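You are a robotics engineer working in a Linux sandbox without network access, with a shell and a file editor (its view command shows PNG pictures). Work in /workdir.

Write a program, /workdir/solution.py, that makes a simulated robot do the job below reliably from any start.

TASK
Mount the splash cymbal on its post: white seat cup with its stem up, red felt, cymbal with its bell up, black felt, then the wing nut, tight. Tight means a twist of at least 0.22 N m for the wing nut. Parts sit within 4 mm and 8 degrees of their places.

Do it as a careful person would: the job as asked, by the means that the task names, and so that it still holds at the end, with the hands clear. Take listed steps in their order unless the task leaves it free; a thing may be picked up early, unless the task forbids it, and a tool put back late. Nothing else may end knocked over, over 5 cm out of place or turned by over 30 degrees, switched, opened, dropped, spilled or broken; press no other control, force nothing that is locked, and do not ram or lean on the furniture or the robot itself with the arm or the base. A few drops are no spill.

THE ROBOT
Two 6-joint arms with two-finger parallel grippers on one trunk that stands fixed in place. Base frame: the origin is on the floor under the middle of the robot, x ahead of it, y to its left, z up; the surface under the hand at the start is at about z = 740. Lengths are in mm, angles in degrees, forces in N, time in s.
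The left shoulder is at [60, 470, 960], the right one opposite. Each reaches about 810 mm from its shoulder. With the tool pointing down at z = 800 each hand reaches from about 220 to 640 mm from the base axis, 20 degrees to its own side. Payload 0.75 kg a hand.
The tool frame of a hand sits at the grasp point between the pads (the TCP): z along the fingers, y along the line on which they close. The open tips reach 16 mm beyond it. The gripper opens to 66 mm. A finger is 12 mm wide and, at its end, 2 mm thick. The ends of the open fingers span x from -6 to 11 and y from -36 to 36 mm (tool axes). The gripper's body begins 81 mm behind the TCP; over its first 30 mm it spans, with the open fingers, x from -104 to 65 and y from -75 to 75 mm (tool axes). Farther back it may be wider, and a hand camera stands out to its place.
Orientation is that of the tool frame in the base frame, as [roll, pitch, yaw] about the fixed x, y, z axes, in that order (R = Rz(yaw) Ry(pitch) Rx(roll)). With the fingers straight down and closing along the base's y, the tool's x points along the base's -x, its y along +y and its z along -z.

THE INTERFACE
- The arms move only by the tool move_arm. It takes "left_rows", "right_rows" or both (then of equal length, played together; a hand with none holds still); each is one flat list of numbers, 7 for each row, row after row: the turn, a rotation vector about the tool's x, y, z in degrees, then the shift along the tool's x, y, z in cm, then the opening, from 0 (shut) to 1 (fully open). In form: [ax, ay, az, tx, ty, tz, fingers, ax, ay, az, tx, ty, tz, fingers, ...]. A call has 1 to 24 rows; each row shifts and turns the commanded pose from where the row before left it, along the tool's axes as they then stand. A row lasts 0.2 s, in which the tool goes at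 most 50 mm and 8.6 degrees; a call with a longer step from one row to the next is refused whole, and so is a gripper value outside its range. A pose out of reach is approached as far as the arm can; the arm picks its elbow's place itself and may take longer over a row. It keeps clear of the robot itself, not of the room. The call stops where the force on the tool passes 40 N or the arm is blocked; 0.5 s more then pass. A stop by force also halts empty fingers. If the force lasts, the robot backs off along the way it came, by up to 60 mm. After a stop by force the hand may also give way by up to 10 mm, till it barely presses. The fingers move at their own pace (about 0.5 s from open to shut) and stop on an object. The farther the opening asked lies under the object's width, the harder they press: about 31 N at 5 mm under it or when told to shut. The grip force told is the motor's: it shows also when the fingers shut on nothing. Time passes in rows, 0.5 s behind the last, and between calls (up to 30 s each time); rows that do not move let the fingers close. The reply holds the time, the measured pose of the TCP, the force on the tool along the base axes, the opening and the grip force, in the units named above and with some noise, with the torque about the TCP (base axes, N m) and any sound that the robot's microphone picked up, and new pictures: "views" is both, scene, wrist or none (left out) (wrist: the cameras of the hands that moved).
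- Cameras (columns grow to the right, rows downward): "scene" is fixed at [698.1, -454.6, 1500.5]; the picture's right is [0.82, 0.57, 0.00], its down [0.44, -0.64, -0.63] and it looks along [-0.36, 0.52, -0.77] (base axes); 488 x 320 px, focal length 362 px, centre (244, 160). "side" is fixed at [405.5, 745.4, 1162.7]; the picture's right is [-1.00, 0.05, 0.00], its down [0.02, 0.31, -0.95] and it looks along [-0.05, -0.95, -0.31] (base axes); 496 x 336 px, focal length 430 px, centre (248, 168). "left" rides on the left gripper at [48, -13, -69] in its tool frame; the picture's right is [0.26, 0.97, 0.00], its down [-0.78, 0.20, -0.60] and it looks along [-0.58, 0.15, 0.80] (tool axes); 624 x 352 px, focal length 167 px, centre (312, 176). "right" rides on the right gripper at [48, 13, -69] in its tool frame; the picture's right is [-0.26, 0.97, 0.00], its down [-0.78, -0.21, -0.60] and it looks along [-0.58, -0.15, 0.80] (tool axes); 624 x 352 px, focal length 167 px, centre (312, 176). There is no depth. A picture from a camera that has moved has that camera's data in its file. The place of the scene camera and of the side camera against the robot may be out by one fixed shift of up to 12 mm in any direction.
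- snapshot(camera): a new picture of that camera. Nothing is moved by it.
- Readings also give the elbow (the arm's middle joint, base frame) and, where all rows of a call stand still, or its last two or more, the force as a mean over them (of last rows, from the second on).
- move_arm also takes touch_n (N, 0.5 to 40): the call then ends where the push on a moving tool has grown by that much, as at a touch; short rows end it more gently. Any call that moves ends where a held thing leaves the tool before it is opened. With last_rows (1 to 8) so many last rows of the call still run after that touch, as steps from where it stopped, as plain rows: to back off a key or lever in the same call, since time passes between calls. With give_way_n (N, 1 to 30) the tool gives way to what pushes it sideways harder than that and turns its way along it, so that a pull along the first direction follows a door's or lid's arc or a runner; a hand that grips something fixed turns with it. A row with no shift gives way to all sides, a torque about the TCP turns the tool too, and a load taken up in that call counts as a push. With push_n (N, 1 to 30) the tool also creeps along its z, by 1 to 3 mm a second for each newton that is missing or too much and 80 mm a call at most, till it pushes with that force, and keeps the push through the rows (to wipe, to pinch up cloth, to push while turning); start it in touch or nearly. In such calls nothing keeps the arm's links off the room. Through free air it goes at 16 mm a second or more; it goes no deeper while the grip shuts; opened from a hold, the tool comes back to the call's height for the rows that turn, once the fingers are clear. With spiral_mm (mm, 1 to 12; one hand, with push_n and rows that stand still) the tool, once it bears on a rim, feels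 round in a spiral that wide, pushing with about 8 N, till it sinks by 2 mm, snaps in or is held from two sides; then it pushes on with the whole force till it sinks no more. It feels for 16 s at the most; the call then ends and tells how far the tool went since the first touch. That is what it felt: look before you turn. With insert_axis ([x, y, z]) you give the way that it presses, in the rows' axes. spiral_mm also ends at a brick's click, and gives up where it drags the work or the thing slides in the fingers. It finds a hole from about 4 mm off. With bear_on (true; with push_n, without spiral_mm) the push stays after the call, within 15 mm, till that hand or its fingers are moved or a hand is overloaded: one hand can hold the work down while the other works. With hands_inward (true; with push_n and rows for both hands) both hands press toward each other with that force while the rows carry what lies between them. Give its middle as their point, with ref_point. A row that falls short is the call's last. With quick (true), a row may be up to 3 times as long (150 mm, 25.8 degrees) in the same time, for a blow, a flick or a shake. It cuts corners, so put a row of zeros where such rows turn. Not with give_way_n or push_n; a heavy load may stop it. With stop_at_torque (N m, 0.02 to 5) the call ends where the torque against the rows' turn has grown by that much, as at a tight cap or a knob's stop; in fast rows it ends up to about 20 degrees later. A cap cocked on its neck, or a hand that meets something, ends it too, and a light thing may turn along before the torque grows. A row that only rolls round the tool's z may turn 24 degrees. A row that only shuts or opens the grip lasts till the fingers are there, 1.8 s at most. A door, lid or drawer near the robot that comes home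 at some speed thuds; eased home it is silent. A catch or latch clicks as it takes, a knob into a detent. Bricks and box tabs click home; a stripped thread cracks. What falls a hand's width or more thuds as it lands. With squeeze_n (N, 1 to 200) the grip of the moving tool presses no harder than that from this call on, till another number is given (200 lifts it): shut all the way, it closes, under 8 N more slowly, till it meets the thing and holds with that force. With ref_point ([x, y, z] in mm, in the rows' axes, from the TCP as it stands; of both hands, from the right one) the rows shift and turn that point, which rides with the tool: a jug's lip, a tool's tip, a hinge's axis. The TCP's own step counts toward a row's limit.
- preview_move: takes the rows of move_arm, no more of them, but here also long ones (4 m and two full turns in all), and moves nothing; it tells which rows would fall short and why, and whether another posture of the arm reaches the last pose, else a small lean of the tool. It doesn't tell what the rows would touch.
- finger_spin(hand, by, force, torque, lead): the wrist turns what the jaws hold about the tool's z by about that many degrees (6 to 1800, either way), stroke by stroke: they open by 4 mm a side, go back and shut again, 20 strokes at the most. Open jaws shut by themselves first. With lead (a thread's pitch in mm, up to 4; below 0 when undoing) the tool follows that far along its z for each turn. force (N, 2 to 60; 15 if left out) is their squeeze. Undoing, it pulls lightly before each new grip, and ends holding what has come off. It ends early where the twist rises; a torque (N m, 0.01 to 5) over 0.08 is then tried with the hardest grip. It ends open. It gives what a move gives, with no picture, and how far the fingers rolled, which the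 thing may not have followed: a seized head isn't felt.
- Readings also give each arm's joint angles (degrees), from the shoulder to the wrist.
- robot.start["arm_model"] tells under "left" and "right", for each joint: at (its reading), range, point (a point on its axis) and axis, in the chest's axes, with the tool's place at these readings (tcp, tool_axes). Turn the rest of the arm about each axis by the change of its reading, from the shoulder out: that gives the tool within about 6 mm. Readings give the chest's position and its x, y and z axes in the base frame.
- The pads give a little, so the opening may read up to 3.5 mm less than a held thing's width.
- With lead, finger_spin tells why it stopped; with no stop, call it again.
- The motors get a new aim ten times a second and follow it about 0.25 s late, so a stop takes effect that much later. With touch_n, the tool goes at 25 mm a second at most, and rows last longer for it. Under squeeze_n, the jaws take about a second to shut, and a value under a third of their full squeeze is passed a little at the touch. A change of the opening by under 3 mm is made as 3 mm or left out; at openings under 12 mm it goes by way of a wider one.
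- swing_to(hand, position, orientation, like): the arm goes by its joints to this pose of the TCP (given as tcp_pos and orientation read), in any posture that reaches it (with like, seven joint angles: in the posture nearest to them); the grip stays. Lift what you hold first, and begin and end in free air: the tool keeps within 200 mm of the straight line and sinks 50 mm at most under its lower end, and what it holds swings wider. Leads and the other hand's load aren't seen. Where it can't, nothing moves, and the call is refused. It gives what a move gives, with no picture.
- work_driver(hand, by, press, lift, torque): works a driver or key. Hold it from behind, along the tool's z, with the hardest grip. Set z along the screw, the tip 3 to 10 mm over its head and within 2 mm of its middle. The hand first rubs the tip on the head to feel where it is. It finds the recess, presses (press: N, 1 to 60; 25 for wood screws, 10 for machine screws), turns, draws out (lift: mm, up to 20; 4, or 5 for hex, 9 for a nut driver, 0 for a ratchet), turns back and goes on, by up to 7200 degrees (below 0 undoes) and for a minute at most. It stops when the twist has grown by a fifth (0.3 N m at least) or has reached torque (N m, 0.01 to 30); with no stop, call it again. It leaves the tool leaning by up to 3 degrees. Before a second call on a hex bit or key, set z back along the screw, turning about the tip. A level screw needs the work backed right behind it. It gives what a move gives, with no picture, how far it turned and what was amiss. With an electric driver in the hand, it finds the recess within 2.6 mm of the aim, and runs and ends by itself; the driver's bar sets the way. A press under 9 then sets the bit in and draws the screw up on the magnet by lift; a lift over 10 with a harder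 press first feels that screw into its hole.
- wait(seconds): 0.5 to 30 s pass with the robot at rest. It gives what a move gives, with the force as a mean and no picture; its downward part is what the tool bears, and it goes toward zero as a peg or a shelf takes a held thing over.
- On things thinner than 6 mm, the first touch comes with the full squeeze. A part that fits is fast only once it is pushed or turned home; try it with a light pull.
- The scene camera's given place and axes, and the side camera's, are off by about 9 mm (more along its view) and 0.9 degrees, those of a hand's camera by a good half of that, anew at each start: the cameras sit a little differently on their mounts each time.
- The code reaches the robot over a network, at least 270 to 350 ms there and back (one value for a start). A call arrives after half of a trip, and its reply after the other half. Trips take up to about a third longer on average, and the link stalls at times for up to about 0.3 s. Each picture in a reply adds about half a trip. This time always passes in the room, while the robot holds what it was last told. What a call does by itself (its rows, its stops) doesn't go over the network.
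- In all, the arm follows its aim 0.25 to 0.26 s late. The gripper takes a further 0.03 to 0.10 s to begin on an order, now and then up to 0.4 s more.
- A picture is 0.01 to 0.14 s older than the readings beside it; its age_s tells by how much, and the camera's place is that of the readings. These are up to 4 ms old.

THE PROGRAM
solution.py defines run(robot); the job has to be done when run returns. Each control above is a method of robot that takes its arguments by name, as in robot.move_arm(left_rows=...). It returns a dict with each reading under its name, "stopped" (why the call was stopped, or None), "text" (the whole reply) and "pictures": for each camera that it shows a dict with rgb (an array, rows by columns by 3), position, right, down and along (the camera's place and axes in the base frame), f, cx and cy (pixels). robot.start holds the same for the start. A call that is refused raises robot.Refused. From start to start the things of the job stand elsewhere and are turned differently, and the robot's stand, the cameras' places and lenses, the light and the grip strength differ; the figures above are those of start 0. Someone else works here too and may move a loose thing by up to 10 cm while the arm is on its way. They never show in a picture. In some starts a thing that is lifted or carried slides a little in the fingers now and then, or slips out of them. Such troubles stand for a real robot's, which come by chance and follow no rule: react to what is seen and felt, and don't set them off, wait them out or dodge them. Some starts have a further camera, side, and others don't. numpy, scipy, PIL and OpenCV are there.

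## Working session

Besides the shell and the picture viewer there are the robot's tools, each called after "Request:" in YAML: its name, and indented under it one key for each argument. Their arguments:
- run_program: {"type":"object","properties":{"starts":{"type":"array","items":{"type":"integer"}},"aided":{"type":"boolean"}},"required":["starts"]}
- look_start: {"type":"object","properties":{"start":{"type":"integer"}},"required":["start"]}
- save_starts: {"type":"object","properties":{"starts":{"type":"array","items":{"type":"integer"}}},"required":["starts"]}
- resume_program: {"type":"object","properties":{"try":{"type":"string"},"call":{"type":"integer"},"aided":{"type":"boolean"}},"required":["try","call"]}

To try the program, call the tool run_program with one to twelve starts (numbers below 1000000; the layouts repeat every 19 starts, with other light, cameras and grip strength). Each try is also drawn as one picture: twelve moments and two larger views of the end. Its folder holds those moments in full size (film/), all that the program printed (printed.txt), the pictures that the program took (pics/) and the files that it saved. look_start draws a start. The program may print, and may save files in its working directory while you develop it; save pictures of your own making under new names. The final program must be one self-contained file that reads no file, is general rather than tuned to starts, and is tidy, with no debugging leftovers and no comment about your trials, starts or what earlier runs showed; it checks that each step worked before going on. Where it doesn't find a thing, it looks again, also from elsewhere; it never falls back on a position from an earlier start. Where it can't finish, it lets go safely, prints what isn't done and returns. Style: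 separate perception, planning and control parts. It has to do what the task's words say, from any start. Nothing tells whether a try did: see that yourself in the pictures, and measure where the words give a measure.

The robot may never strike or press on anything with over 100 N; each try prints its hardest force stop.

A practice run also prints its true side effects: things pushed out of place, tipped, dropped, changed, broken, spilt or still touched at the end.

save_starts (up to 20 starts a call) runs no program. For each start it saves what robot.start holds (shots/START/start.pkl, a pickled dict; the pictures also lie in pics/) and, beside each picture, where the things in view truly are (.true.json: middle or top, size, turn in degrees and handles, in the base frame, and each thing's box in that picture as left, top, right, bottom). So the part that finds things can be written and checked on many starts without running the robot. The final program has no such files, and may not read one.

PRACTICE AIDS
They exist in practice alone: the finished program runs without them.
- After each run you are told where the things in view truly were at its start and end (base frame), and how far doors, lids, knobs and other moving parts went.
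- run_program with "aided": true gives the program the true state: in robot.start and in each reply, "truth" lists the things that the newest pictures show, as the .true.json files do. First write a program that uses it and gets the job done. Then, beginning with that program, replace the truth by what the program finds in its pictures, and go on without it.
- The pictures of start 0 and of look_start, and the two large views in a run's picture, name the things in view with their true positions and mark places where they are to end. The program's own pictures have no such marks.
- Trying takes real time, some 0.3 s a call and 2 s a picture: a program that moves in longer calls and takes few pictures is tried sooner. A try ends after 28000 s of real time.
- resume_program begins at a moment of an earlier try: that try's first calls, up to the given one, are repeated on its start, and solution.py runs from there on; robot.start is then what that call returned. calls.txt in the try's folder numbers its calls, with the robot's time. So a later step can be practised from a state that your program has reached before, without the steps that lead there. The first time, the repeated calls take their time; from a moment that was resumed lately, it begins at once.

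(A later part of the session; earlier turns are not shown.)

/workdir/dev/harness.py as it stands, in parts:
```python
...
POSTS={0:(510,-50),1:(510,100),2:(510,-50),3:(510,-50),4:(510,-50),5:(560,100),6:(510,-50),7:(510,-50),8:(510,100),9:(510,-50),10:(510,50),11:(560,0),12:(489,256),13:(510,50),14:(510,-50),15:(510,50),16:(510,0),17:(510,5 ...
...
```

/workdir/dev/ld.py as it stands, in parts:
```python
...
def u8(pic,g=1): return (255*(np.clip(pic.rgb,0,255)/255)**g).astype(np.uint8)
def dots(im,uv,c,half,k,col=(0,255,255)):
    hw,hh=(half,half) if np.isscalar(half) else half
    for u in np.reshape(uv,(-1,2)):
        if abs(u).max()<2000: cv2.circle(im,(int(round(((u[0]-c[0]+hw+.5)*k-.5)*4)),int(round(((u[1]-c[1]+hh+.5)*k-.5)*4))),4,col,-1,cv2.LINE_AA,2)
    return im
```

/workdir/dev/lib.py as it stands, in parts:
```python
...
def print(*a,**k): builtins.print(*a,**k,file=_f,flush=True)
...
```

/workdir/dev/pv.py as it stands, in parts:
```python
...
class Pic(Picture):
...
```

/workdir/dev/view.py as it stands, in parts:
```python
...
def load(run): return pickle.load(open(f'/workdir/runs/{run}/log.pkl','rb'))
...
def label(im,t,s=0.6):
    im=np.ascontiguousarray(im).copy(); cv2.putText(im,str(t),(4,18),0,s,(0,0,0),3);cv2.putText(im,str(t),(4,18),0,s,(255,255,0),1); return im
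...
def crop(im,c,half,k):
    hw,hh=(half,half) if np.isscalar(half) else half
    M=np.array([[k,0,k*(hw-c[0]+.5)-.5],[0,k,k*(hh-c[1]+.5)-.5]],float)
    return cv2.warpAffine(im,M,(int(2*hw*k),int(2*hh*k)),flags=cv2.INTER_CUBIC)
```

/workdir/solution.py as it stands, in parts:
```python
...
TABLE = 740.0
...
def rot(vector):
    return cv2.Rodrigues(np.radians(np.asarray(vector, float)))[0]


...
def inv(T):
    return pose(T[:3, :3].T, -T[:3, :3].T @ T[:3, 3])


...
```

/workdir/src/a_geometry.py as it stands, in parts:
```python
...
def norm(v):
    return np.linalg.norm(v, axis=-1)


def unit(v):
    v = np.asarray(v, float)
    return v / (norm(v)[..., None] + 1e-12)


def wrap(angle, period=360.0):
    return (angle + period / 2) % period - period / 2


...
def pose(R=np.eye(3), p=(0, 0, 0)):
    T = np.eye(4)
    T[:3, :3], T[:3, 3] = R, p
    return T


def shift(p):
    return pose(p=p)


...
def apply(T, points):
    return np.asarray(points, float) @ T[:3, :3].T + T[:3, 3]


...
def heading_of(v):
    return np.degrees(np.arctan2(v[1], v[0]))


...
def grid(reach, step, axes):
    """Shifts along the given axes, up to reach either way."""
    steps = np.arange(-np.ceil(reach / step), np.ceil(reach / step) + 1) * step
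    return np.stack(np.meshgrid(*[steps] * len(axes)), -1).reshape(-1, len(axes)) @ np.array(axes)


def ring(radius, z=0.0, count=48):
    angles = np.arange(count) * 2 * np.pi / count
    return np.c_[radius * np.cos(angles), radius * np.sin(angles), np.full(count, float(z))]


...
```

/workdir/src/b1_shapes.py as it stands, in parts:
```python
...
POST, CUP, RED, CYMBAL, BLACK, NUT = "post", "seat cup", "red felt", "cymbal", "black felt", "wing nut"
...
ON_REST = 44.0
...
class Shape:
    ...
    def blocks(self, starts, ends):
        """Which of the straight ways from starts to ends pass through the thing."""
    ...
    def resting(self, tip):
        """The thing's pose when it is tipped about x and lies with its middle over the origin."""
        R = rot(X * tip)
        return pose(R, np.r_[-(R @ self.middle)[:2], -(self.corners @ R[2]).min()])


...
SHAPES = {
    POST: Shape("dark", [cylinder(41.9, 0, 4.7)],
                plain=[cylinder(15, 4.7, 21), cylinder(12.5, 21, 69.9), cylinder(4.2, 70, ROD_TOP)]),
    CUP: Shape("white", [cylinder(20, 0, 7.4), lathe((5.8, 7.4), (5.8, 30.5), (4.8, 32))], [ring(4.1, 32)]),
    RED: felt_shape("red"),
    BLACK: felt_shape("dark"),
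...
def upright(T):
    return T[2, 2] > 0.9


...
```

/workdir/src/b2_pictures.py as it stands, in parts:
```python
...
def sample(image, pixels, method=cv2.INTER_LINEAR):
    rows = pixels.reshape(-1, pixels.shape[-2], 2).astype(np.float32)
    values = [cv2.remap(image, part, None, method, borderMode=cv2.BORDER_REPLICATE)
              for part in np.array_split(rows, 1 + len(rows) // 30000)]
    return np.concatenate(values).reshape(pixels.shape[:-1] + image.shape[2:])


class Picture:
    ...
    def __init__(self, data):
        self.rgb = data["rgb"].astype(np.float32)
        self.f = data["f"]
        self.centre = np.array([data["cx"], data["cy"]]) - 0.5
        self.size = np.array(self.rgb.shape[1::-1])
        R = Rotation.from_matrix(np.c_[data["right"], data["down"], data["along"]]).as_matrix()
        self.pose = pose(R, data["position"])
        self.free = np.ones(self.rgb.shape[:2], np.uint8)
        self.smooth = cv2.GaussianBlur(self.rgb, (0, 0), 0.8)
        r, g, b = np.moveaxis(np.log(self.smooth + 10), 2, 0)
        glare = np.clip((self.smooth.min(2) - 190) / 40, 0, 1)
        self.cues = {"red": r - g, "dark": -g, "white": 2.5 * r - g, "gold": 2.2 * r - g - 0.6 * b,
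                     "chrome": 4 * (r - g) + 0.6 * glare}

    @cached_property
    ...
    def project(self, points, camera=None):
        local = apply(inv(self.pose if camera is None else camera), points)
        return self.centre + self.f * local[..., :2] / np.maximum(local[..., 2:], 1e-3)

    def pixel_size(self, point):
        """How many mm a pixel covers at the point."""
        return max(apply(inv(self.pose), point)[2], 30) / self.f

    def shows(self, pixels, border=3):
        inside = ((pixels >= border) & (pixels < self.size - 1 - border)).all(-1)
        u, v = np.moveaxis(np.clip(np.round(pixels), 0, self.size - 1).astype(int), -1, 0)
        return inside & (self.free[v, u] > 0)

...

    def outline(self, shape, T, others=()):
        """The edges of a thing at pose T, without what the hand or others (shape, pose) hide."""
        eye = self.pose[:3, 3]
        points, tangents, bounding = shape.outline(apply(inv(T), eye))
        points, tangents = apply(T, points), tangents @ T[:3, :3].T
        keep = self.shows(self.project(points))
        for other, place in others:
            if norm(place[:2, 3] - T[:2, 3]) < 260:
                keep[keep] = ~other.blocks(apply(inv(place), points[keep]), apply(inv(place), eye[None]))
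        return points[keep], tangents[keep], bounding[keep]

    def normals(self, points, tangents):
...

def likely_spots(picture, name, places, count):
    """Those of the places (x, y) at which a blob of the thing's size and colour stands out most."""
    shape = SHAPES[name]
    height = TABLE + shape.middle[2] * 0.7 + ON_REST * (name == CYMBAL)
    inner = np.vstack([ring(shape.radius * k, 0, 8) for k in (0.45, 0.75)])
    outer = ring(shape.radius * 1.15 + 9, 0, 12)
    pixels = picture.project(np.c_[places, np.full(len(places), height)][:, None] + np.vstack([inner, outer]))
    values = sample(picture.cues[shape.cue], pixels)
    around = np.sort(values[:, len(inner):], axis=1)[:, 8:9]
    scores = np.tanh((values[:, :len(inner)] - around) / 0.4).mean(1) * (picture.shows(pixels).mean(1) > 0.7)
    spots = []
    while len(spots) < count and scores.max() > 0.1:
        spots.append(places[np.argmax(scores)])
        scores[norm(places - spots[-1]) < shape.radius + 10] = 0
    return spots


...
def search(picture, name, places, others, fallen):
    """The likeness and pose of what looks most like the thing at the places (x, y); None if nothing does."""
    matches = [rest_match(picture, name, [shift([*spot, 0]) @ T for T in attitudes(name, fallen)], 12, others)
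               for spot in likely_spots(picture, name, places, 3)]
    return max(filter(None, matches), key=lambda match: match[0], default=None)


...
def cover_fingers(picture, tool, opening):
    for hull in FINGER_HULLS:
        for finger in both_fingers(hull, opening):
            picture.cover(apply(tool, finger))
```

```bash
cd /workdir; cat dev/t2.py dev/e15.py dev/pv.py dev/ld.py mk.sh d.sh; cat dev/e13.py dev/e14.py; ls shots shots/0 2>/dev/null | head -50
```

```text
from pv import *
import time
places=grid(500,5,np.eye(2))+[480,0]; places=places[(places[:,0]>260)&(places[:,0]<700)]
res={n:[] for n in SHAPES}; t0=time.time()
for s in range(38,48):
    D=load(f'023_start{s}')
    for i,e in enumerate(D['pics']):
        if e['tag'] not in ('survey','nut'): continue
        p=Pic(e); cover_fingers(p,e['tool'],e['opening'])
        true={n:np.array([*POSTS[s%19],742] if n==POST else e['truth'][n]['centre'],float) for n in SHAPES}
        for n in SHAPES:
            if n==NUT and i%2: continue
            m=search(p,n,places,[],False)
            vis=p.shows(p.project(true[n]+ring(SHAPES[n].radius,0,12))).mean()
            if m: res[n].append((s,i,m[0],norm(apply(m[1],SHAPES[n].middle)[:2]-true[n][:2]),vis,p.pixel_size(true[n]),*apply(m[1],SHAPES[n].middle)[:2],wrap(heading_of(m[1][:3,0])-e['truth'][NUT]['yaw']) if upright(m[1])==False else 999))
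pickle.dump(res,open('/tmp/res.pkl','wb')); print(time.time()-t0)
for n,r in res.items():
    r=np.array(r); ok=r[:,3]<15
    print(n,'hits',ok.sum(),np.percentile(r[ok,2],[0,5,25,50,100]),'false',(~ok).sum(),np.sort(r[~ok,2])[-5:],'missed visible',((~ok)&(r[:,4]>.99)&(r[:,5]<2.6)).sum())
r=np.array(res[NUT]); ok=r[:,3]<15; print(r[ok][:,8].round(0)); print(r[~ok][np.argsort(-r[~ok,2])[:5]])
def experiment(robot):
    W,A=setup(robot); l,r=A['left'],A['right']
    for c in ('scene','side'): snap(robot,c,c)
    for a in (l,r): look(a,'start')
    park(r)
    for a,s in ((l,1),(r,-1)):
        for p,ro in (([340,260*s,1030],0),([380,60*s,1030],0),([400,60*s,1030],100),([400,60*s,1030],-100),([350,-60*s,1000],0)):
            T=pose(hand_axes(0,0,ro),p); goto(a,T); look(a,'survey')
        if s==1: park(l)
    c=np.array(robot.truth[NUT]['centre'],float); a=min(A.values(),key=lambda a:norm(c-a.kinematics.shoulder))
    if a is l: park(r)
    h=head(a,c)
    for z,back,t,dh in ((180,60,12,0),(130,40,12,0),(125,0,25,20)):
        p=c+[0,0,z]-back*direction(h); t=max(t,tilt_for(a,p)); goto(a,pose(hand_axes(h+dh,t),p)); look(a,'nut')
    goto(a,pose(hand_axes(h,t),c+[0,0,230]-80*direction(h)))
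from ld import *
import sys
def PV(run):
    D=load(run); return D
class Pic(Picture):
    def __init__(s,e):
        Picture.__init__(s,dict(rgb=e['rgb'],f=e['f'],cx=e['centre'][0]+.5,cy=e['centre'][1]+.5,right=e['pose'][:3,0],down=e['pose'][:3,1],along=e['pose'][:3,2],position=e['pose'][:3,3])); s.e=e
if __name__=='__main__':
    # run, indices, [cols] [zoom half-width]
    D=load(sys.argv[1]); idx=range(len(D['pics'])) if sys.argv[2]=='all' else eval('['+sys.argv[2]+']')
    cols=int(sys.argv[3]) if len(sys.argv)>3 else 3; half=int(sys.argv[4]) if len(sys.argv)>4 else 0
    ims=[]
    for i in idx:
        e=D['pics'][i]; p=Pic(e); im=u8(p,.75)
        if half and 'tool' in e:
            c=p.project(apply(e['tool'],[3,0,12])); k=(1860/cols)/(2*half); im=crop(im,c,(half,int(half*.75)),k)
        ims.append(label(im,f"{i} {e['tag']}"))
    montage(ims,cols)
import glob,pickle
for _f in sorted(glob.glob('/workdir/src/[a-d]*.py')): exec(compile(open(_f).read(),_f,'exec'))
from view import load,label,crop
from view import grid as montage
np.set_printoptions(precision=2,suppress=True,linewidth=220)
TN={'seat cup':CUP,'red cymbal felt':RED,'black cymbal felt':BLACK,'splash cymbal':CYMBAL,'wing nut':NUT}
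POSTS={0:(510,-50),1:(510,100),2:(510,-50),3:(510,-50),4:(510,-50),5:(560,100),6:(510,-50),7:(510,-50),8:(510,100),9:(510,-50),10:(510,50),11:(560,0),12:(489,256),13:(510,50),14:(510,-50),15:(510,50),16:(510,0),17:(510,50),18:(510,50)}
def readpose(r,s): return pose(Rotation.from_euler('xyz',r[s+'_orientation'],degrees=True).as_matrix(),r[s+'_tcp_pos'])
def u8(pic,g=1): return (255*(np.clip(pic.rgb,0,255)/255)**g).astype(np.uint8)
def dots(im,uv,c,half,k,col=(0,255,255)):
    hw,hh=(half,half) if np.isscalar(half) else half
    for u in np.reshape(uv,(-1,2)):
        if abs(u).max()<2000: cv2.circle(im,(int(round(((u[0]-c[0]+hw+.5)*k-.5)*4)),int(round(((u[1]-c[1]+hh+.5)*k-.5)*4))),4,col,-1,cv2.LINE_AA,2)
    return im
#!/bin/bash
# usage: mk.sh experiment-file
cd /workdir; cat src/[a-d]*.py dev/harness.py "$@" > solution.py; python -m py_compile solution.py && rm -rf __pycache__
#!/bin/bash
# compact dev log of the newest run (or the given one)
r=${1:-$(ls -d /workdir/runs/* | tail -1)}; sed 's/ sag .*//; s/  */ /g; s/\[ /[/g; s/ \]/]/g; s/\.0,/,/g; s/\.0\]/]/g' $r/dev.txt | grep -v '^ look'
def stack_all(robot):
    W,A=setup(robot); l,r=A['left'],A['right']; survey(A); a=r
    mount_ring(r,CUP,70); mount_ring(r,RED,77.5)
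    mount_cymbal(l,r)
    r.line(up(r.pose,60)); mount_ring(r,BLACK,91)
    stand_up(a,[400,-60],100)
    held=take_nut(a,31,10)
    P=W.place(POST)[:3,3]; h=head(a,P); R=hand_axes(h,31)
    a.swing(a.joints_for(over(a,held,R,150)))
    a.line(over(a,held,R,130),pace=6); look(a,'over'); dbg(robot.tr(NUT),where(a,held))
    a.line(over(a,held,R,121),pace=3); show(a,'near'); dbg('   w',where(a,held))
    a.line(over(a,held,R,113),pace=2,free=False); show(a,'touch'); dbg('   w',where(a,held)); look(a,'touch'); dbg(robot.tr(NUT))
    a.seek(5,4); show(a,'spiral'); dbg('   w',where(a,held)); look(a,'spiral'); dbg(robot.tr(NUT))
    a.grip(66); look(a,'open'); dbg(robot.tr(NUT))
    W.standing.discard(POST)
    return W,A
def hover(a,goal,learn=True):
    q=a.joints_for(goal)
    if learn: a.sag+=0.4*np.clip(a.q-q,-.5,.5)*[0,1,1,0,1,0]
    if norm(gap(a.pose,goal)[3:])>1.5: a.line(goal,pace=4,free=False)
    a._play([q-a.sag])
def experiment(robot):
    W,A=stack_all(robot); a=A[WHO]; P=W.place(POST)[:3,3]; h=head(a,P); dbg('=====')
    t=next(t for t in range(8,50) if a.kinematics.slack(gpose(hand_axes(h,t),P+[0,0,122],np.array([0,0,16])))>22); dbg('tilt',t)
    R=hand_axes(h,t)
    fork=lambda z,rho: pose(R@rot(Z*rho),P+[0,0,z+13]-R@[0,0,16-3])
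    z=111.5; rho=wrap(h+90-(robot.truth[NUT]['yaw']+80),180)
    if WHO=='left':
        r=A['right']; r.line(up(r.pose,70)); park(r); goto(a,up(fork(z,rho),70)); a.grip(66)
    a.line(fork(z,rho),pace=3); hover(a,fork(z,rho),False)
    def st(tag):
        T=a.pose; d=apply(T,[0,0,13])-P; M=a.torque+np.cross(T[:3,3]-P,a.force)/1000; u=direction(h); v=direction(h+90); n=robot.truth[NUT]
        dbg(tag,f'#{robot.n} t{robot.t}','off %.1f %.1f %.1f'%(d@u,d@v,d[2]-z-13),'q7 %.1f lag %.2f'%(rho_of(a),(a.aim[5]+a.sag[5]-a.q[5])*a.kinematics.signs[5]),'F %.1f %.1f %.1f'%(a.force@u,a.force@v,a.force[2]),'Mtool %.2f Mrod %.2f'%(a.torque@T[:3,2],M[2]),'op',a.opening,'nut',n['yaw'],n['foot_top_z'][0]-TABLE,n['tilt'])
    for i in range(12):
        a.grip(25); ok=a.roll(145-rho_of(a),pace=15,stop_at_torque=0.3); look(a,'end'); st('stroke %d'%i)
        a.roll(-10); a.grip(66); a.roll(-80-rho_of(a)); z=max(103,z-0.625)
        hover(a,fork(z-3,-80))
    for k in range(4):
        look(a,'o'); rho=wrap(h+90-(robot.truth[NUT]['yaw']+90)+60,180)-60
        a.roll(rho-rho_of(a)); hover(a,fork(z-3,rho)); a.grip(0,squeeze_n=200); st('shut'); out=[]
        for i in range(24):
            ok=a.roll(5,pace=2.5); look(a,'t'); M=a.torque@a.pose[:3,2]
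            out.append('%d/%d:%.2f(%.1f)%.0f%s'%(rho_of(a),robot.truth[NUT]['yaw'],M,(a.aim[5]+a.sag[5]-a.q[5])*a.kinematics.signs[5],a.opening,'' if ok else '!'))
            if M<-1.0: break
        dbg(' '.join(out)); st('end')
        a.relax(); a.grip(66)
        if M<-1.0: break
    a.roll(-15); a.grip(66)
    a.line(up(a.pose,50)); look(a,'clear'); [dbg(robot.tr(n)) for n in (CUP,RED,CYMBAL,BLACK,NUT)]
WHO='left'
def rho_of(a): return a.q[5]*a.kinematics.signs[5]
class Bare(Arm):
    def __init__(s,robot,side,W,start):
        s.robot,s.side,s.world=robot,side,W; s.kinematics=W.kinematics[side]; s._note(robot.start); s.sag=np.array([0,1.4,.3,0,0,0]); s.aim=s.q-s.sag; s.fingers=s.opening/66
def rho_of(a): return a.q[5]*a.kinematics.signs[5]
def experiment(robot):
    S=pickle.load(open('/workdir/runs/020_start29/log.pkl','rb'))['start']
    K={s:Kinematics(S['arm_model'][s],np.array([0,0,960.])) for s in SIDES}; W=World(K); a=Bare(robot,'left',W,S)
    def yaw(): robot.snapshot(camera='left'); return robot.truth[NUT]['yaw']
    a.relax(); T0=a.pose; h=head(a,T0[:3,3]); dbg('=====',h)
    for k in range(4):
        rho=wrap(h+90-(yaw()+90)+60,180)-60
        a.roll(rho-rho_of(a)); a.grip(0,squeeze_n=200); out=[]; dbg('shut',a.opening,a.pose[:3,3]-T0[:3,3])
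        for i in range(24):
            ok=a.roll(5,pace=2.5); M=a.torque@a.pose[:3,2]
            out.append('%d/%d:%.2f(%.1f)%.0f%s'%(rho_of(a),yaw(),M,(a.aim[5]+a.sag[5]-a.q[5])*a.kinematics.signs[5],a.opening,'' if ok else '!'))
            if M<-1.0: break
        dbg(' '.join(out)); dbg(a.pose[:3,3]-T0[:3,3],robot.tr(NUT))
        a.relax(); a.grip(66)
        if M<-1.0: break
shots:
0
1
10
11
12
13
14
15
16
17
18
2
3
4
5
6
7
8
9

shots/0:
pics
start.pkl
```

View /workdir/start0/pics/000_scene.png

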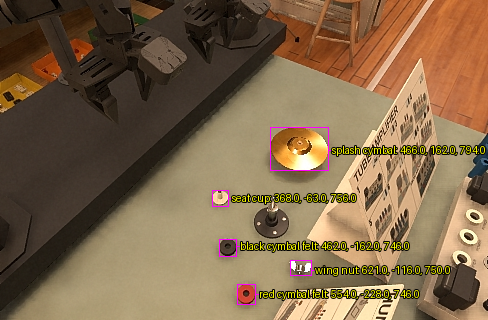

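```bash
cd /workdir/dev; cat > t3.py <<'EOF'
from pv import *
res=pickle.load(open('/tmp/res.pkl','rb'))
ims=[];cache={}
for n in (CUP,BLACK):
    r=np.array(res[n]); bad=r[r[:,3]>=15]; bad=bad[np.argsort(-bad[:,2])][:12]
    for row in bad:
        s,i=int(row[0]),int(row[1])
        if s not in cache: cache[s]=load(f'023_start{s}')
        e=cache[s]['pics'][i]; p=Pic(e); c=p.project(np.array([row[6],row[7],748.]))
        im=crop(u8(p,.75),c,(50,40),3); ims.append(label(im,f"{n[:5]} {s}/{i} {row[2]:.2f} {row[6]:.0f},{row[7]:.0f} d{row[3]:.0f}"))
montage(ims,6)
EOF
python t3.py
```

```text
(no output)
```

View /workdir/v/a.png

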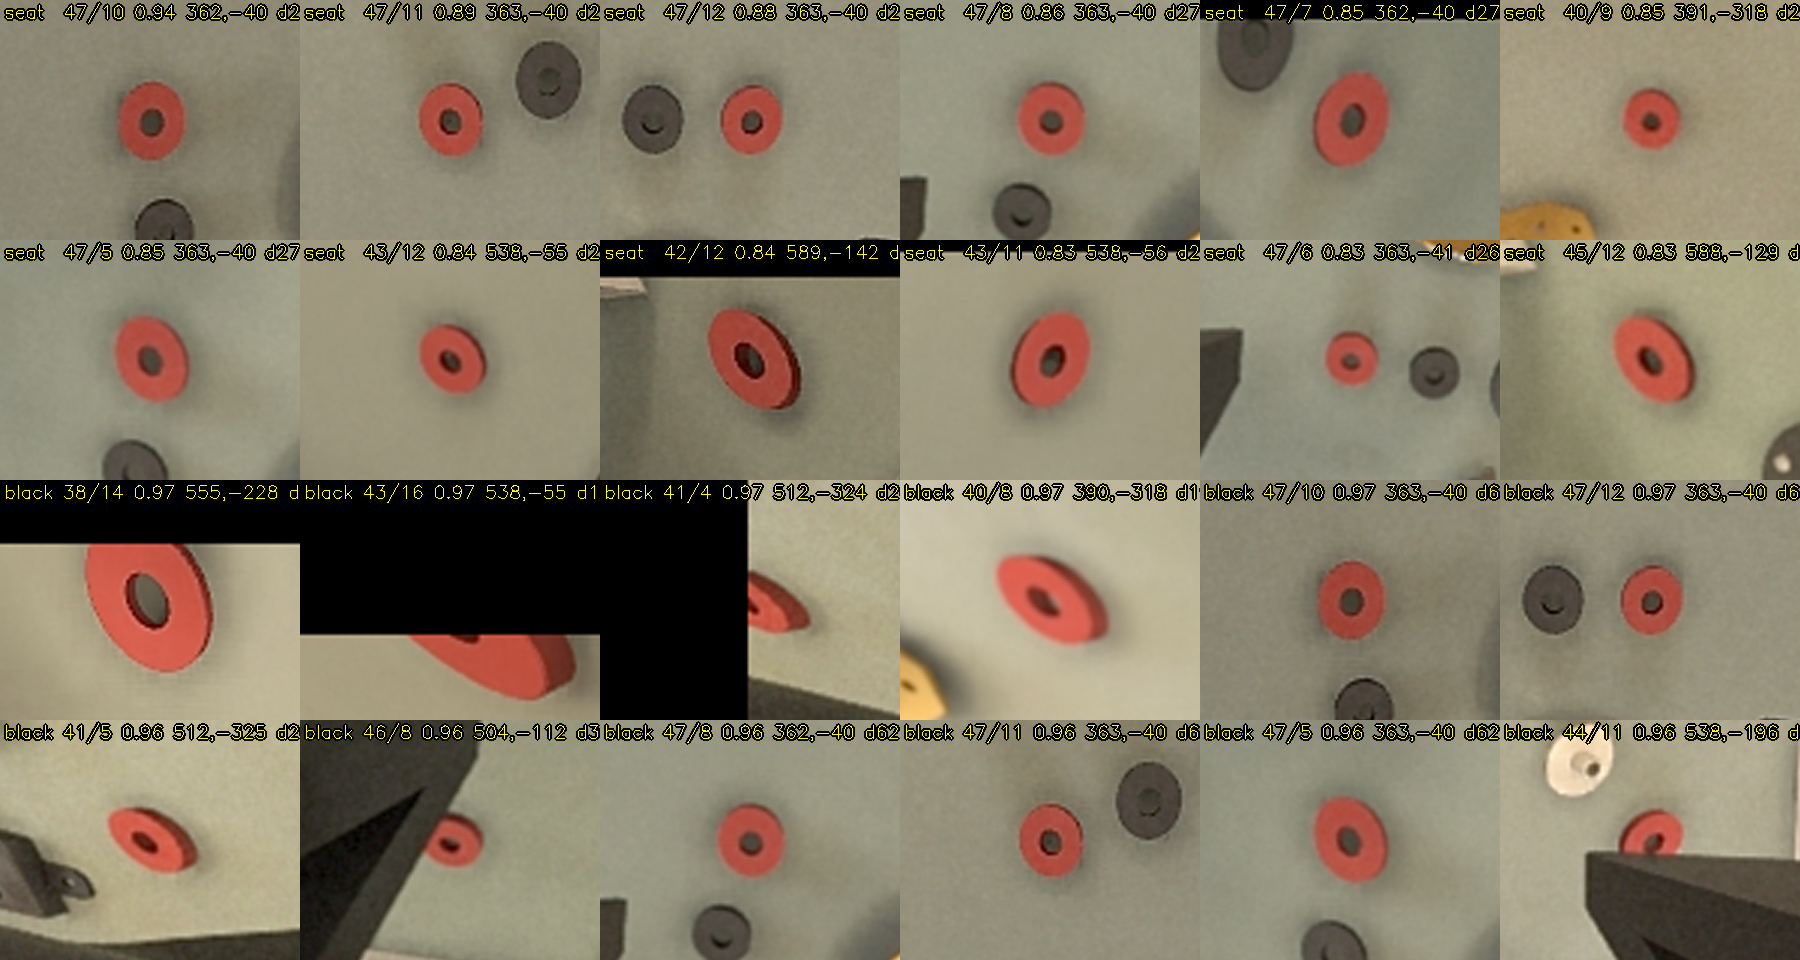

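```bash
cd /workdir/dev; cat > t3.py <<'EOF'
from pv import *
ims=[]
for s in range(38,48):
    D=load(f'023_start{s}'); k=0
    E=[]
    for i,e in enumerate(D['pics']):
        if e['tag'] not in ('survey','nut'): continue
        p=Pic(e); cover_fingers(p,e['tool'],e['opening']); c=np.array(e['truth'][NUT]['centre'],float)
        if p.shows(p.project(c+ring(24,0,12))).all(): E.append((p.pixel_size(c),i,p,c))
    E.sort(key=lambda x:-x[0])
    for j in np.linspace(0,len(E)-1,5).round().astype(int):
        ps,i,p,c=E[j]; h=int(36/ps); ims.append(label(cv2.resize(crop(u8(p,.85),p.project(c),(h,h),3),(186,186)),f"{s}/{i} {ps:.1f}"))
montage(ims,10)
EOF
python t3.py
```

```text
(no output)
```

View /workdir/v/a.png

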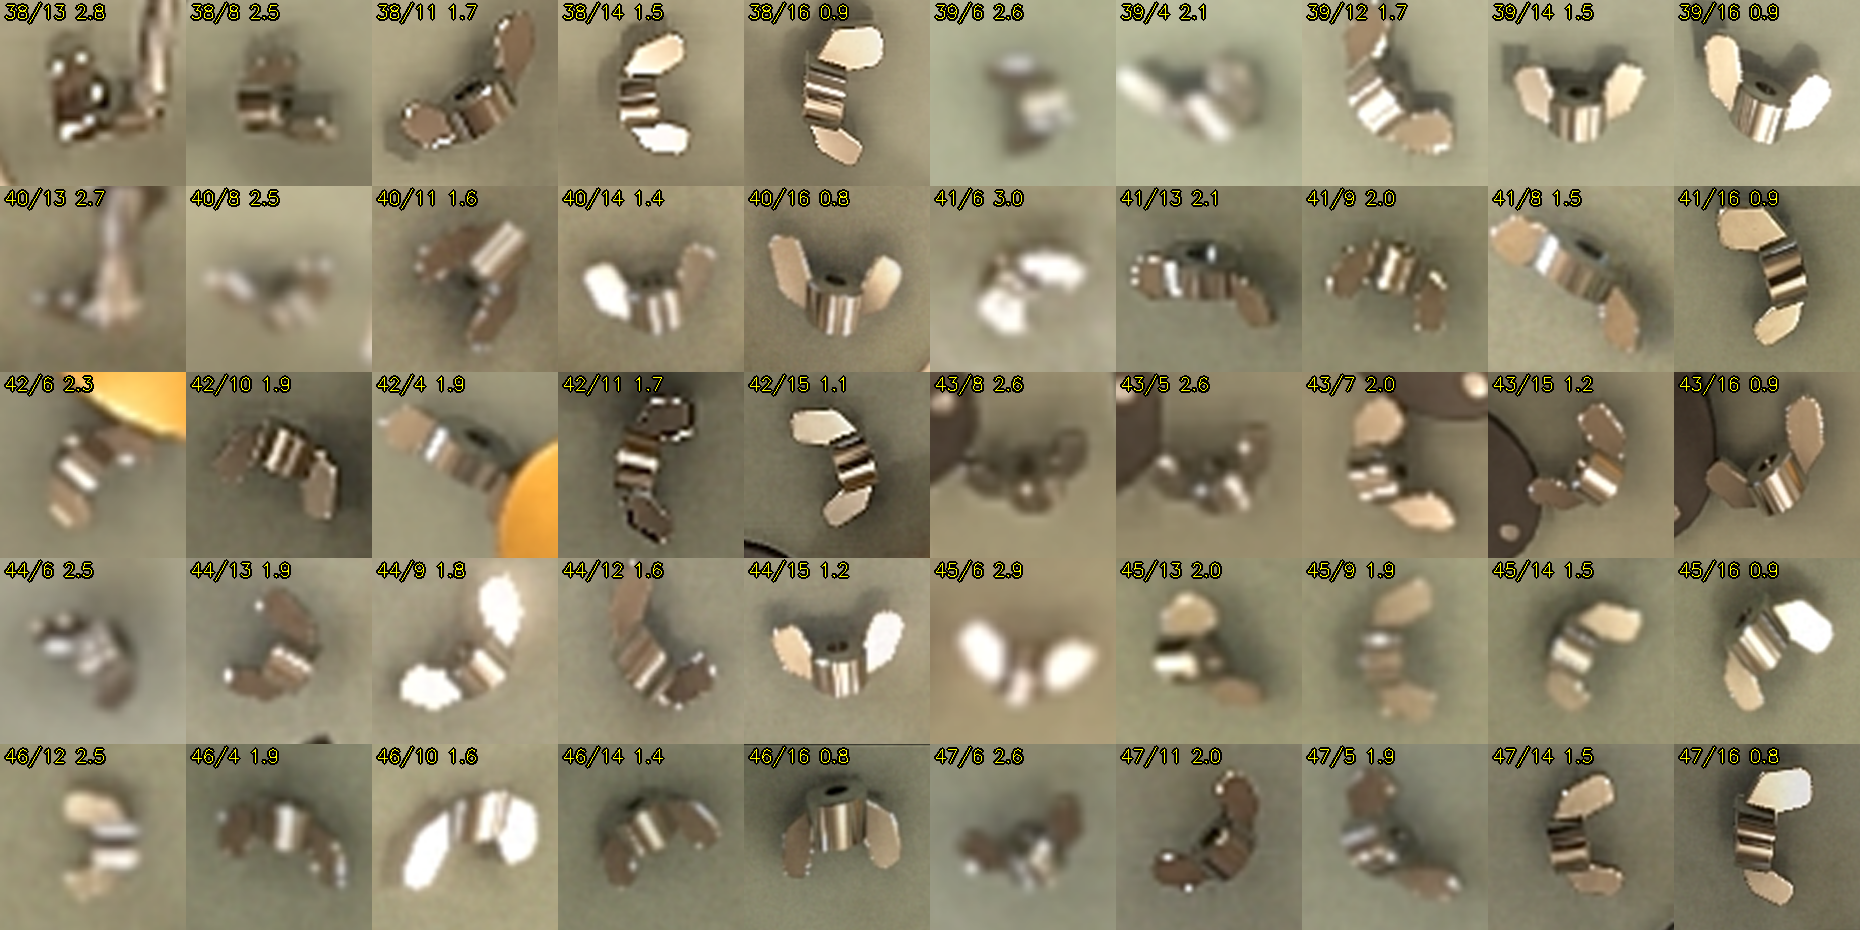

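```bash
cd /workdir; python - <<'EOF'
s=open('src/b2_pictures.py').read()
s=s.replace('''        self.cues = {"red": r - g, "dark": -g, "white": 2.5 * r - g, "gold": 2.2 * r - g - 0.6 * b,
                     "chrome": 4 * (r - g) + 0.6 * glare}
''','''        ruddy = np.maximum(r - g - 0.45, 0)
        self.cues = {"red": r - g, "dark": -r, "white": 2.5 * r - g - 6 * ruddy, "gold": 2.2 * r - g - 0.6 * b,
                     "chrome": 4 * (r - g) + 0.6 * glare - 10 * ruddy}
''')
s=s.replace('''def likely_spots(picture, name, places, count):
    """Those of the places (x, y) at which a blob of the thing's size and colour stands out most."""
    shape = SHAPES[name]
    height = TABLE + shape.middle[2] * 0.7 + ON_REST * (name == CYMBAL)
    inner = np.vstack([ring(shape.radius * k, 0, 8) for k in (0.45, 0.75)])
    outer = ring(shape.radius * 1.15 + 9, 0, 12)
    pixels = picture.project(np.c_[places, np.full(len(places), height)][:, None] + np.vstack([inner, outer]))
    values = sample(picture.cues[shape.cue], pixels)
    around = np.sort(values[:, len(inner):], axis=1)[:, 8:9]
    scores = np.tanh((values[:, :len(inner)] - around) / 0.4).mean(1) * (picture.shows(pixels).mean(1) > 0.7)
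    spots = []
    while len(spots) < count and scores.max() > 0.1:
        spots.append(places[np.argmax(scores)])
        scores[norm(places - spots[-1]) < shape.radius + 10] = 0
    return spots
''','''def likely_spots(picture, name, places, others, count):
    """Those of the places (x, y) at which a blob of the thing's size and colour stands out most."""
    shape = SHAPES[name]
    middles = np.c_[places, np.full(len(places), TABLE + shape.middle[2] * 0.7 + ON_REST * (name == CYMBAL))]
    inner = np.vstack([ring(shape.radius * k, 0, 8) for k in (0.45, 0.75)])
    pixels = picture.project(middles[:, None] + np.vstack([inner, ring(shape.radius * 1.15 + 9, 0, 12)]))
    values = sample(picture.cues[shape.cue], pixels)
    around = np.sort(values[:, len(inner):], axis=1)[:, 8:9]
    scores = np.tanh((values[:, :len(inner)] - around) / 0.4).mean(1) * (picture.shows(pixels).mean(1) > 0.7)
    scores *= 1 - norm(sample(picture.grain, pixels[:, len(inner):])).mean(1)
    likely = scores > 0.08
    likely[likely] = picture.unhidden(middles[likely], others)
    spots = []
    while len(spots) < count and likely.any():
        spots.append(places[np.argmax(scores * likely)])
        likely &= norm(places - spots[-1]) > shape.radius + 10
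    return spots
''')
s=s.replace('''        keep = self.shows(self.project(points))
        for other, place in others:
            if norm(place[:2, 3] - T[:2, 3]) < 260:
                keep[keep] = ~other.blocks(apply(inv(place), points[keep]), apply(inv(place), eye[None]))
        return points[keep], tangents[keep], bounding[keep]
''','''        keep = self.unhidden(points, others)
        return points[keep], tangents[keep], bounding[keep]
''')
s=s.replace('''    def outline(self, shape, T, others=()):
        """The edges of a thing at pose T, without what the hand or others (shape, pose) hide."""
        eye = self.pose[:3, 3]
        points, tangents, bounding = shape.outline(apply(inv(T), eye))
''','''    def unhidden(self, points, others):
        """Which points are in view, behind neither the hand nor one of the others (shape, pose)."""
        eye, keep = self.pose[:3, 3], self.shows(self.project(points))
        for shape, T in others:
            near = keep & (norm(np.cross(unit(points - eye), T[:3, 3] - eye)) < shape.radius + shape.height)
            if near.any():
                keep[near] = ~shape.blocks(apply(inv(T), points[near]), apply(inv(T), eye[None]))
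        return keep

    def outline(self, shape, T, others=()):
        """The visible edges of a thing at pose T: points, tangents, and which of them bound it."""
        points, tangents, bounding = shape.outline(apply(inv(T), self.pose[:3, 3]))
''')
s=s.replace("likely_spots(picture, name, places, 3)]","likely_spots(picture, name, places, others, 3)]")
open('src/b2_pictures.py','w').write(s)
EOF
cat > dev/t2.py <<'EOF'
from pv import *
import time
places=grid(500,5,np.eye(2))+[480,0]; places=places[(places[:,0]>260)&(places[:,0]<700)]
names=eval(sys.argv[1]); res={n:[] for n in names}; t0=time.time()
for s in range(38,48):
    D=load(f'023_start{s}')
    for i,e in enumerate(D['pics']):
        if e['tag'] not in ('survey','nut'): continue
        p=Pic(e); cover_fingers(p,e['tool'],e['opening'])
        true={n:np.array([*POSTS[s%19],742] if n==POST else e['truth'][n]['centre'],float) for n in SHAPES}
        for n in names:
            order=[POST,CYMBAL,RED,BLACK,CUP,NUT]
            others=[(SHAPES[k],e['places'][k]) for k in order[:order.index(n)]]
            m=search(p,n,places,others,False)
            vis=p.unhidden(true[n]+ring(SHAPES[n].radius,0,12),others).mean()
            if m: res[n].append((s,i,m[0],norm(apply(m[1],SHAPES[n].middle)[:2]-true[n][:2]),vis,p.pixel_size(true[n]),*apply(m[1],SHAPES[n].middle)[:2],wrap(heading_of(m[1][:3,0])-e['truth'][NUT]['yaw']) if upright(m[1])==False else 999))
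pickle.dump(res,open(sys.argv[2],'wb')); print(time.time()-t0)
for n,r in res.items():
    r=np.array(r); ok=r[:,3]<15
    print(n,'hits',ok.sum(),np.percentile(r[ok,2],[0,5,25,50,100]),'false',(~ok).sum(),np.sort(r[~ok,2])[-5:],'missed visible',((~ok)&(r[:,4]>.99)&(r[:,5]<2.6)).sum())
if NUT in res:
    r=np.array(res[NUT]); ok=r[:,3]<15; r=r[ok]; r=r[np.argsort(r[:,5])]; print(' '.join('%.1f:%.2f:%d:%.0f'%(x[5],x[2],x[8],x[3]) for x in r))
EOF
cd dev; export OMP_NUM_THREADS=1; (python t2.py '[NUT]' /tmp/resn.pkl > /tmp/n.txt &) ; python t2.py '[POST,CYMBAL,RED,BLACK,CUP]' /tmp/res.pkl; while pgrep -f t2.py >/dev/null; do sleep 3; done; cat /tmp/n.txt
```

```text
61.07590341567993
post hits 92 [0.42 0.79 0.91 0.96 0.99] false 38 [0.54 0.54 0.61 0.64 0.68] missed visible 0
cymbal hits 68 [0.35 0.68 0.81 0.88 0.94] false 62 [0.29 0.29 0.3  0.31 0.34] missed visible 0
red felt hits 80 [0.92 0.93 0.95 0.96 0.98] false 48 [0.56 0.57 0.57 0.57 0.58] missed visible 0
black felt hits 93 [0.89 0.9  0.93 0.96 0.98] false 37 [0.6  0.63 0.64 0.65 0.73] missed visible 0
seat cup hits 86 [0.43 0.59 0.72 0.81 0.98] false 44 [0.53 0.6  0.61 0.67 0.75] missed visible 2
125.10534453392029
wing nut hits 55 [0.4  0.42 0.48 0.53 0.66] false 74 [0.53 0.53 0.53 0.59 0.62] missed visible 28
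0.8:0.47:1:1 0.8:0.49:0:2 0.8:0.42:-1:2 0.8:0.53:0:0 0.9:0.57:-1:1 0.9:0.52:2:1 0.9:0.59:1:2 0.9:0.46:0:1 1.1:0.48:0:1 1.2:0.49:0:2 1.2:0.58:-1:1 1.2:0.52:-3:2 1.2:0.63:-1:0 1.2:0.53:0:1 1.2:0.48:1:1 1.2:0.57:1:2 1.4:0.40:1:1 1.4:0.47:0:2 1.5:0.55:-4:2 1.5:0.46:-1:1 1.5:0.66:-1:0 1.5:0.48:-2:2 1.5:0.51:0:0 1.5:0.59:0:2 1.5:0.53:-2:0 1.6:0.49:0:1 1.6:0.51:1:1 1.6:0.47:2:3 1.6:0.46:0:1 1.6:0.59:0:2 1.6:0.51:-2:2 1.7:0.52:1:3 1.7:0.55:-1:1 1.7:0.52:-2:1 1.7:0.57:1:1 1.7:0.48:-1:1 1.7:0.55:2:1 1.8:0.42:0:1 1.8:0.54:0:0 1.9:0.53:-1:0 1.9:0.45:1:1 1.9:0.58:-1:1 1.9:0.59:-1:1 1.9:0.51:-2:0 1.9:0.51:1:1 1.9:0.54:0:1 1.9:0.55:1:1 2.0:0.56:3:2 2.0:0.43:0:1 2.0:0.64:0:0 2.0:0.60:0:2 2.0:0.63:0:1 2.2:0.64:0:1 2.4:0.57:0:2 2.7:0.57:-5:0
```

```bash
cd /workdir/dev; cat > t3.py <<'EOF'
from pv import *
res=pickle.load(open('/tmp/res.pkl','rb')); res.update(pickle.load(open('/tmp/resn.pkl','rb')))
ims=[];cache={}
def get(s,i):
    if s not in cache: cache[s]=load(f'023_start{s}')
    return Pic(cache[s]['pics'][i])
for n,cnt in ((NUT,16),(CUP,5),(BLACK,3)):
    r=np.array(res[n]); bad=r[r[:,3]>=15]; bad=bad[np.argsort(-bad[:,2])][:cnt]
    for row in bad:
        s,i=int(row[0]),int(row[1]); p=get(s,i); c=p.project(np.array([row[6],row[7],748.]))
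        im=crop(u8(p,.75),c,(38,38),3); ims.append(label(im,f"{n[:4]} {s}/{i} {row[2]:.2f} {row[6]:.0f},{row[7]:.0f}"))
r=np.array(res[NUT]); r=r[r[:,3]<15]; r=r[np.argsort(r[:,5])][:8]
for row in r:
    s,i=int(row[0]),int(row[1]); p=get(s,i); T=shift([row[6],row[7],TABLE])@pose(rot(Z*(row[8]+p.e['truth'][NUT]['yaw'])))@SHAPES[NUT].resting(90)
    c=p.project(apply(T,SHAPES[NUT].middle)); im=crop(u8(p,.75),c,(38,38),3); o=p.outline(SHAPES[NUT],T); dots(im,p.project(o[0]),c,38,3); ims.append(im)
montage(ims,8)
EOF
python t3.py
```

```text
(no output)
```

View /workdir/v/a.png

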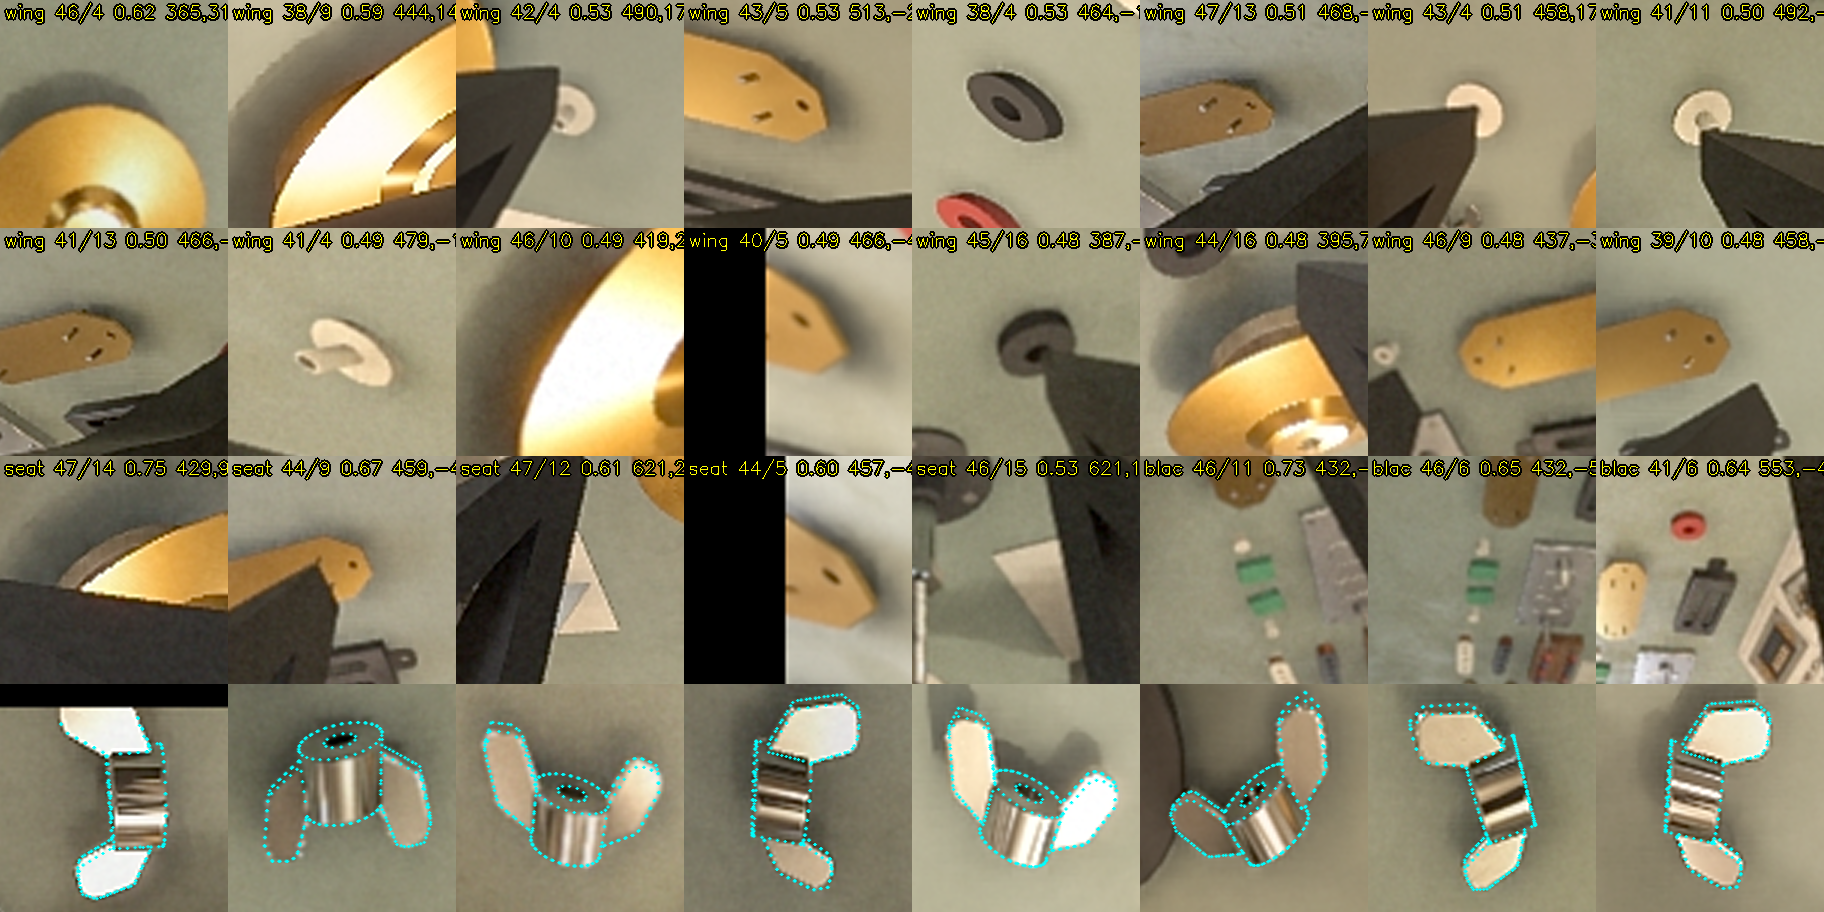

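```bash
cd /workdir; python - <<'EOF'
s=open('src/b2_pictures.py').read()
s=s.replace('''    return max(filter(None, matches), key=lambda match: match[0], default=None)
''','''    in_view = lambda match: match and picture.unhidden(apply(match[1], SHAPES[name].corners), others).mean() > 0.85
    return max(filter(in_view, matches), key=lambda match: match[0], default=None)
''')
open('src/b2_pictures.py','w').write(s)
EOF
cd dev; export OMP_NUM_THREADS=1; (python t2.py '[NUT]' /tmp/resn.pkl > /tmp/n.txt &) ; python t2.py '[POST,CYMBAL,RED,BLACK,CUP]' /tmp/res.pkl; while pgrep -f t2.py >/dev/null; do sleep 3; done; head -2 /tmp/n.txt; python t3.py
```

```text
55.6948139667511
post hits 70 [0.62 0.84 0.91 0.95 0.99] false 56 [0.46 0.46 0.46 0.51 0.52] missed visible 0
cymbal hits 44 [0.67 0.71 0.82 0.88 0.94] false 81 [0.3  0.31 0.34 0.34 0.7 ] missed visible 0
red felt hits 63 [0.32 0.92 0.95 0.96 0.97] false 53 [0.56 0.57 0.57 0.57 0.58] missed visible 0
black felt hits 81 [0.89 0.9  0.92 0.96 0.98] false 37 [0.6  0.63 0.64 0.65 0.73] missed visible 0
seat cup hits 78 [0.43 0.57 0.72 0.8  0.97] false 51 [0.43 0.45 0.47 0.47 0.53] missed visible 0
115.71813774108887
wing nut hits 58 [0.38 0.41 0.48 0.52 0.66] false 52 [0.49 0.5  0.51 0.53 0.57] missed visible 19
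```

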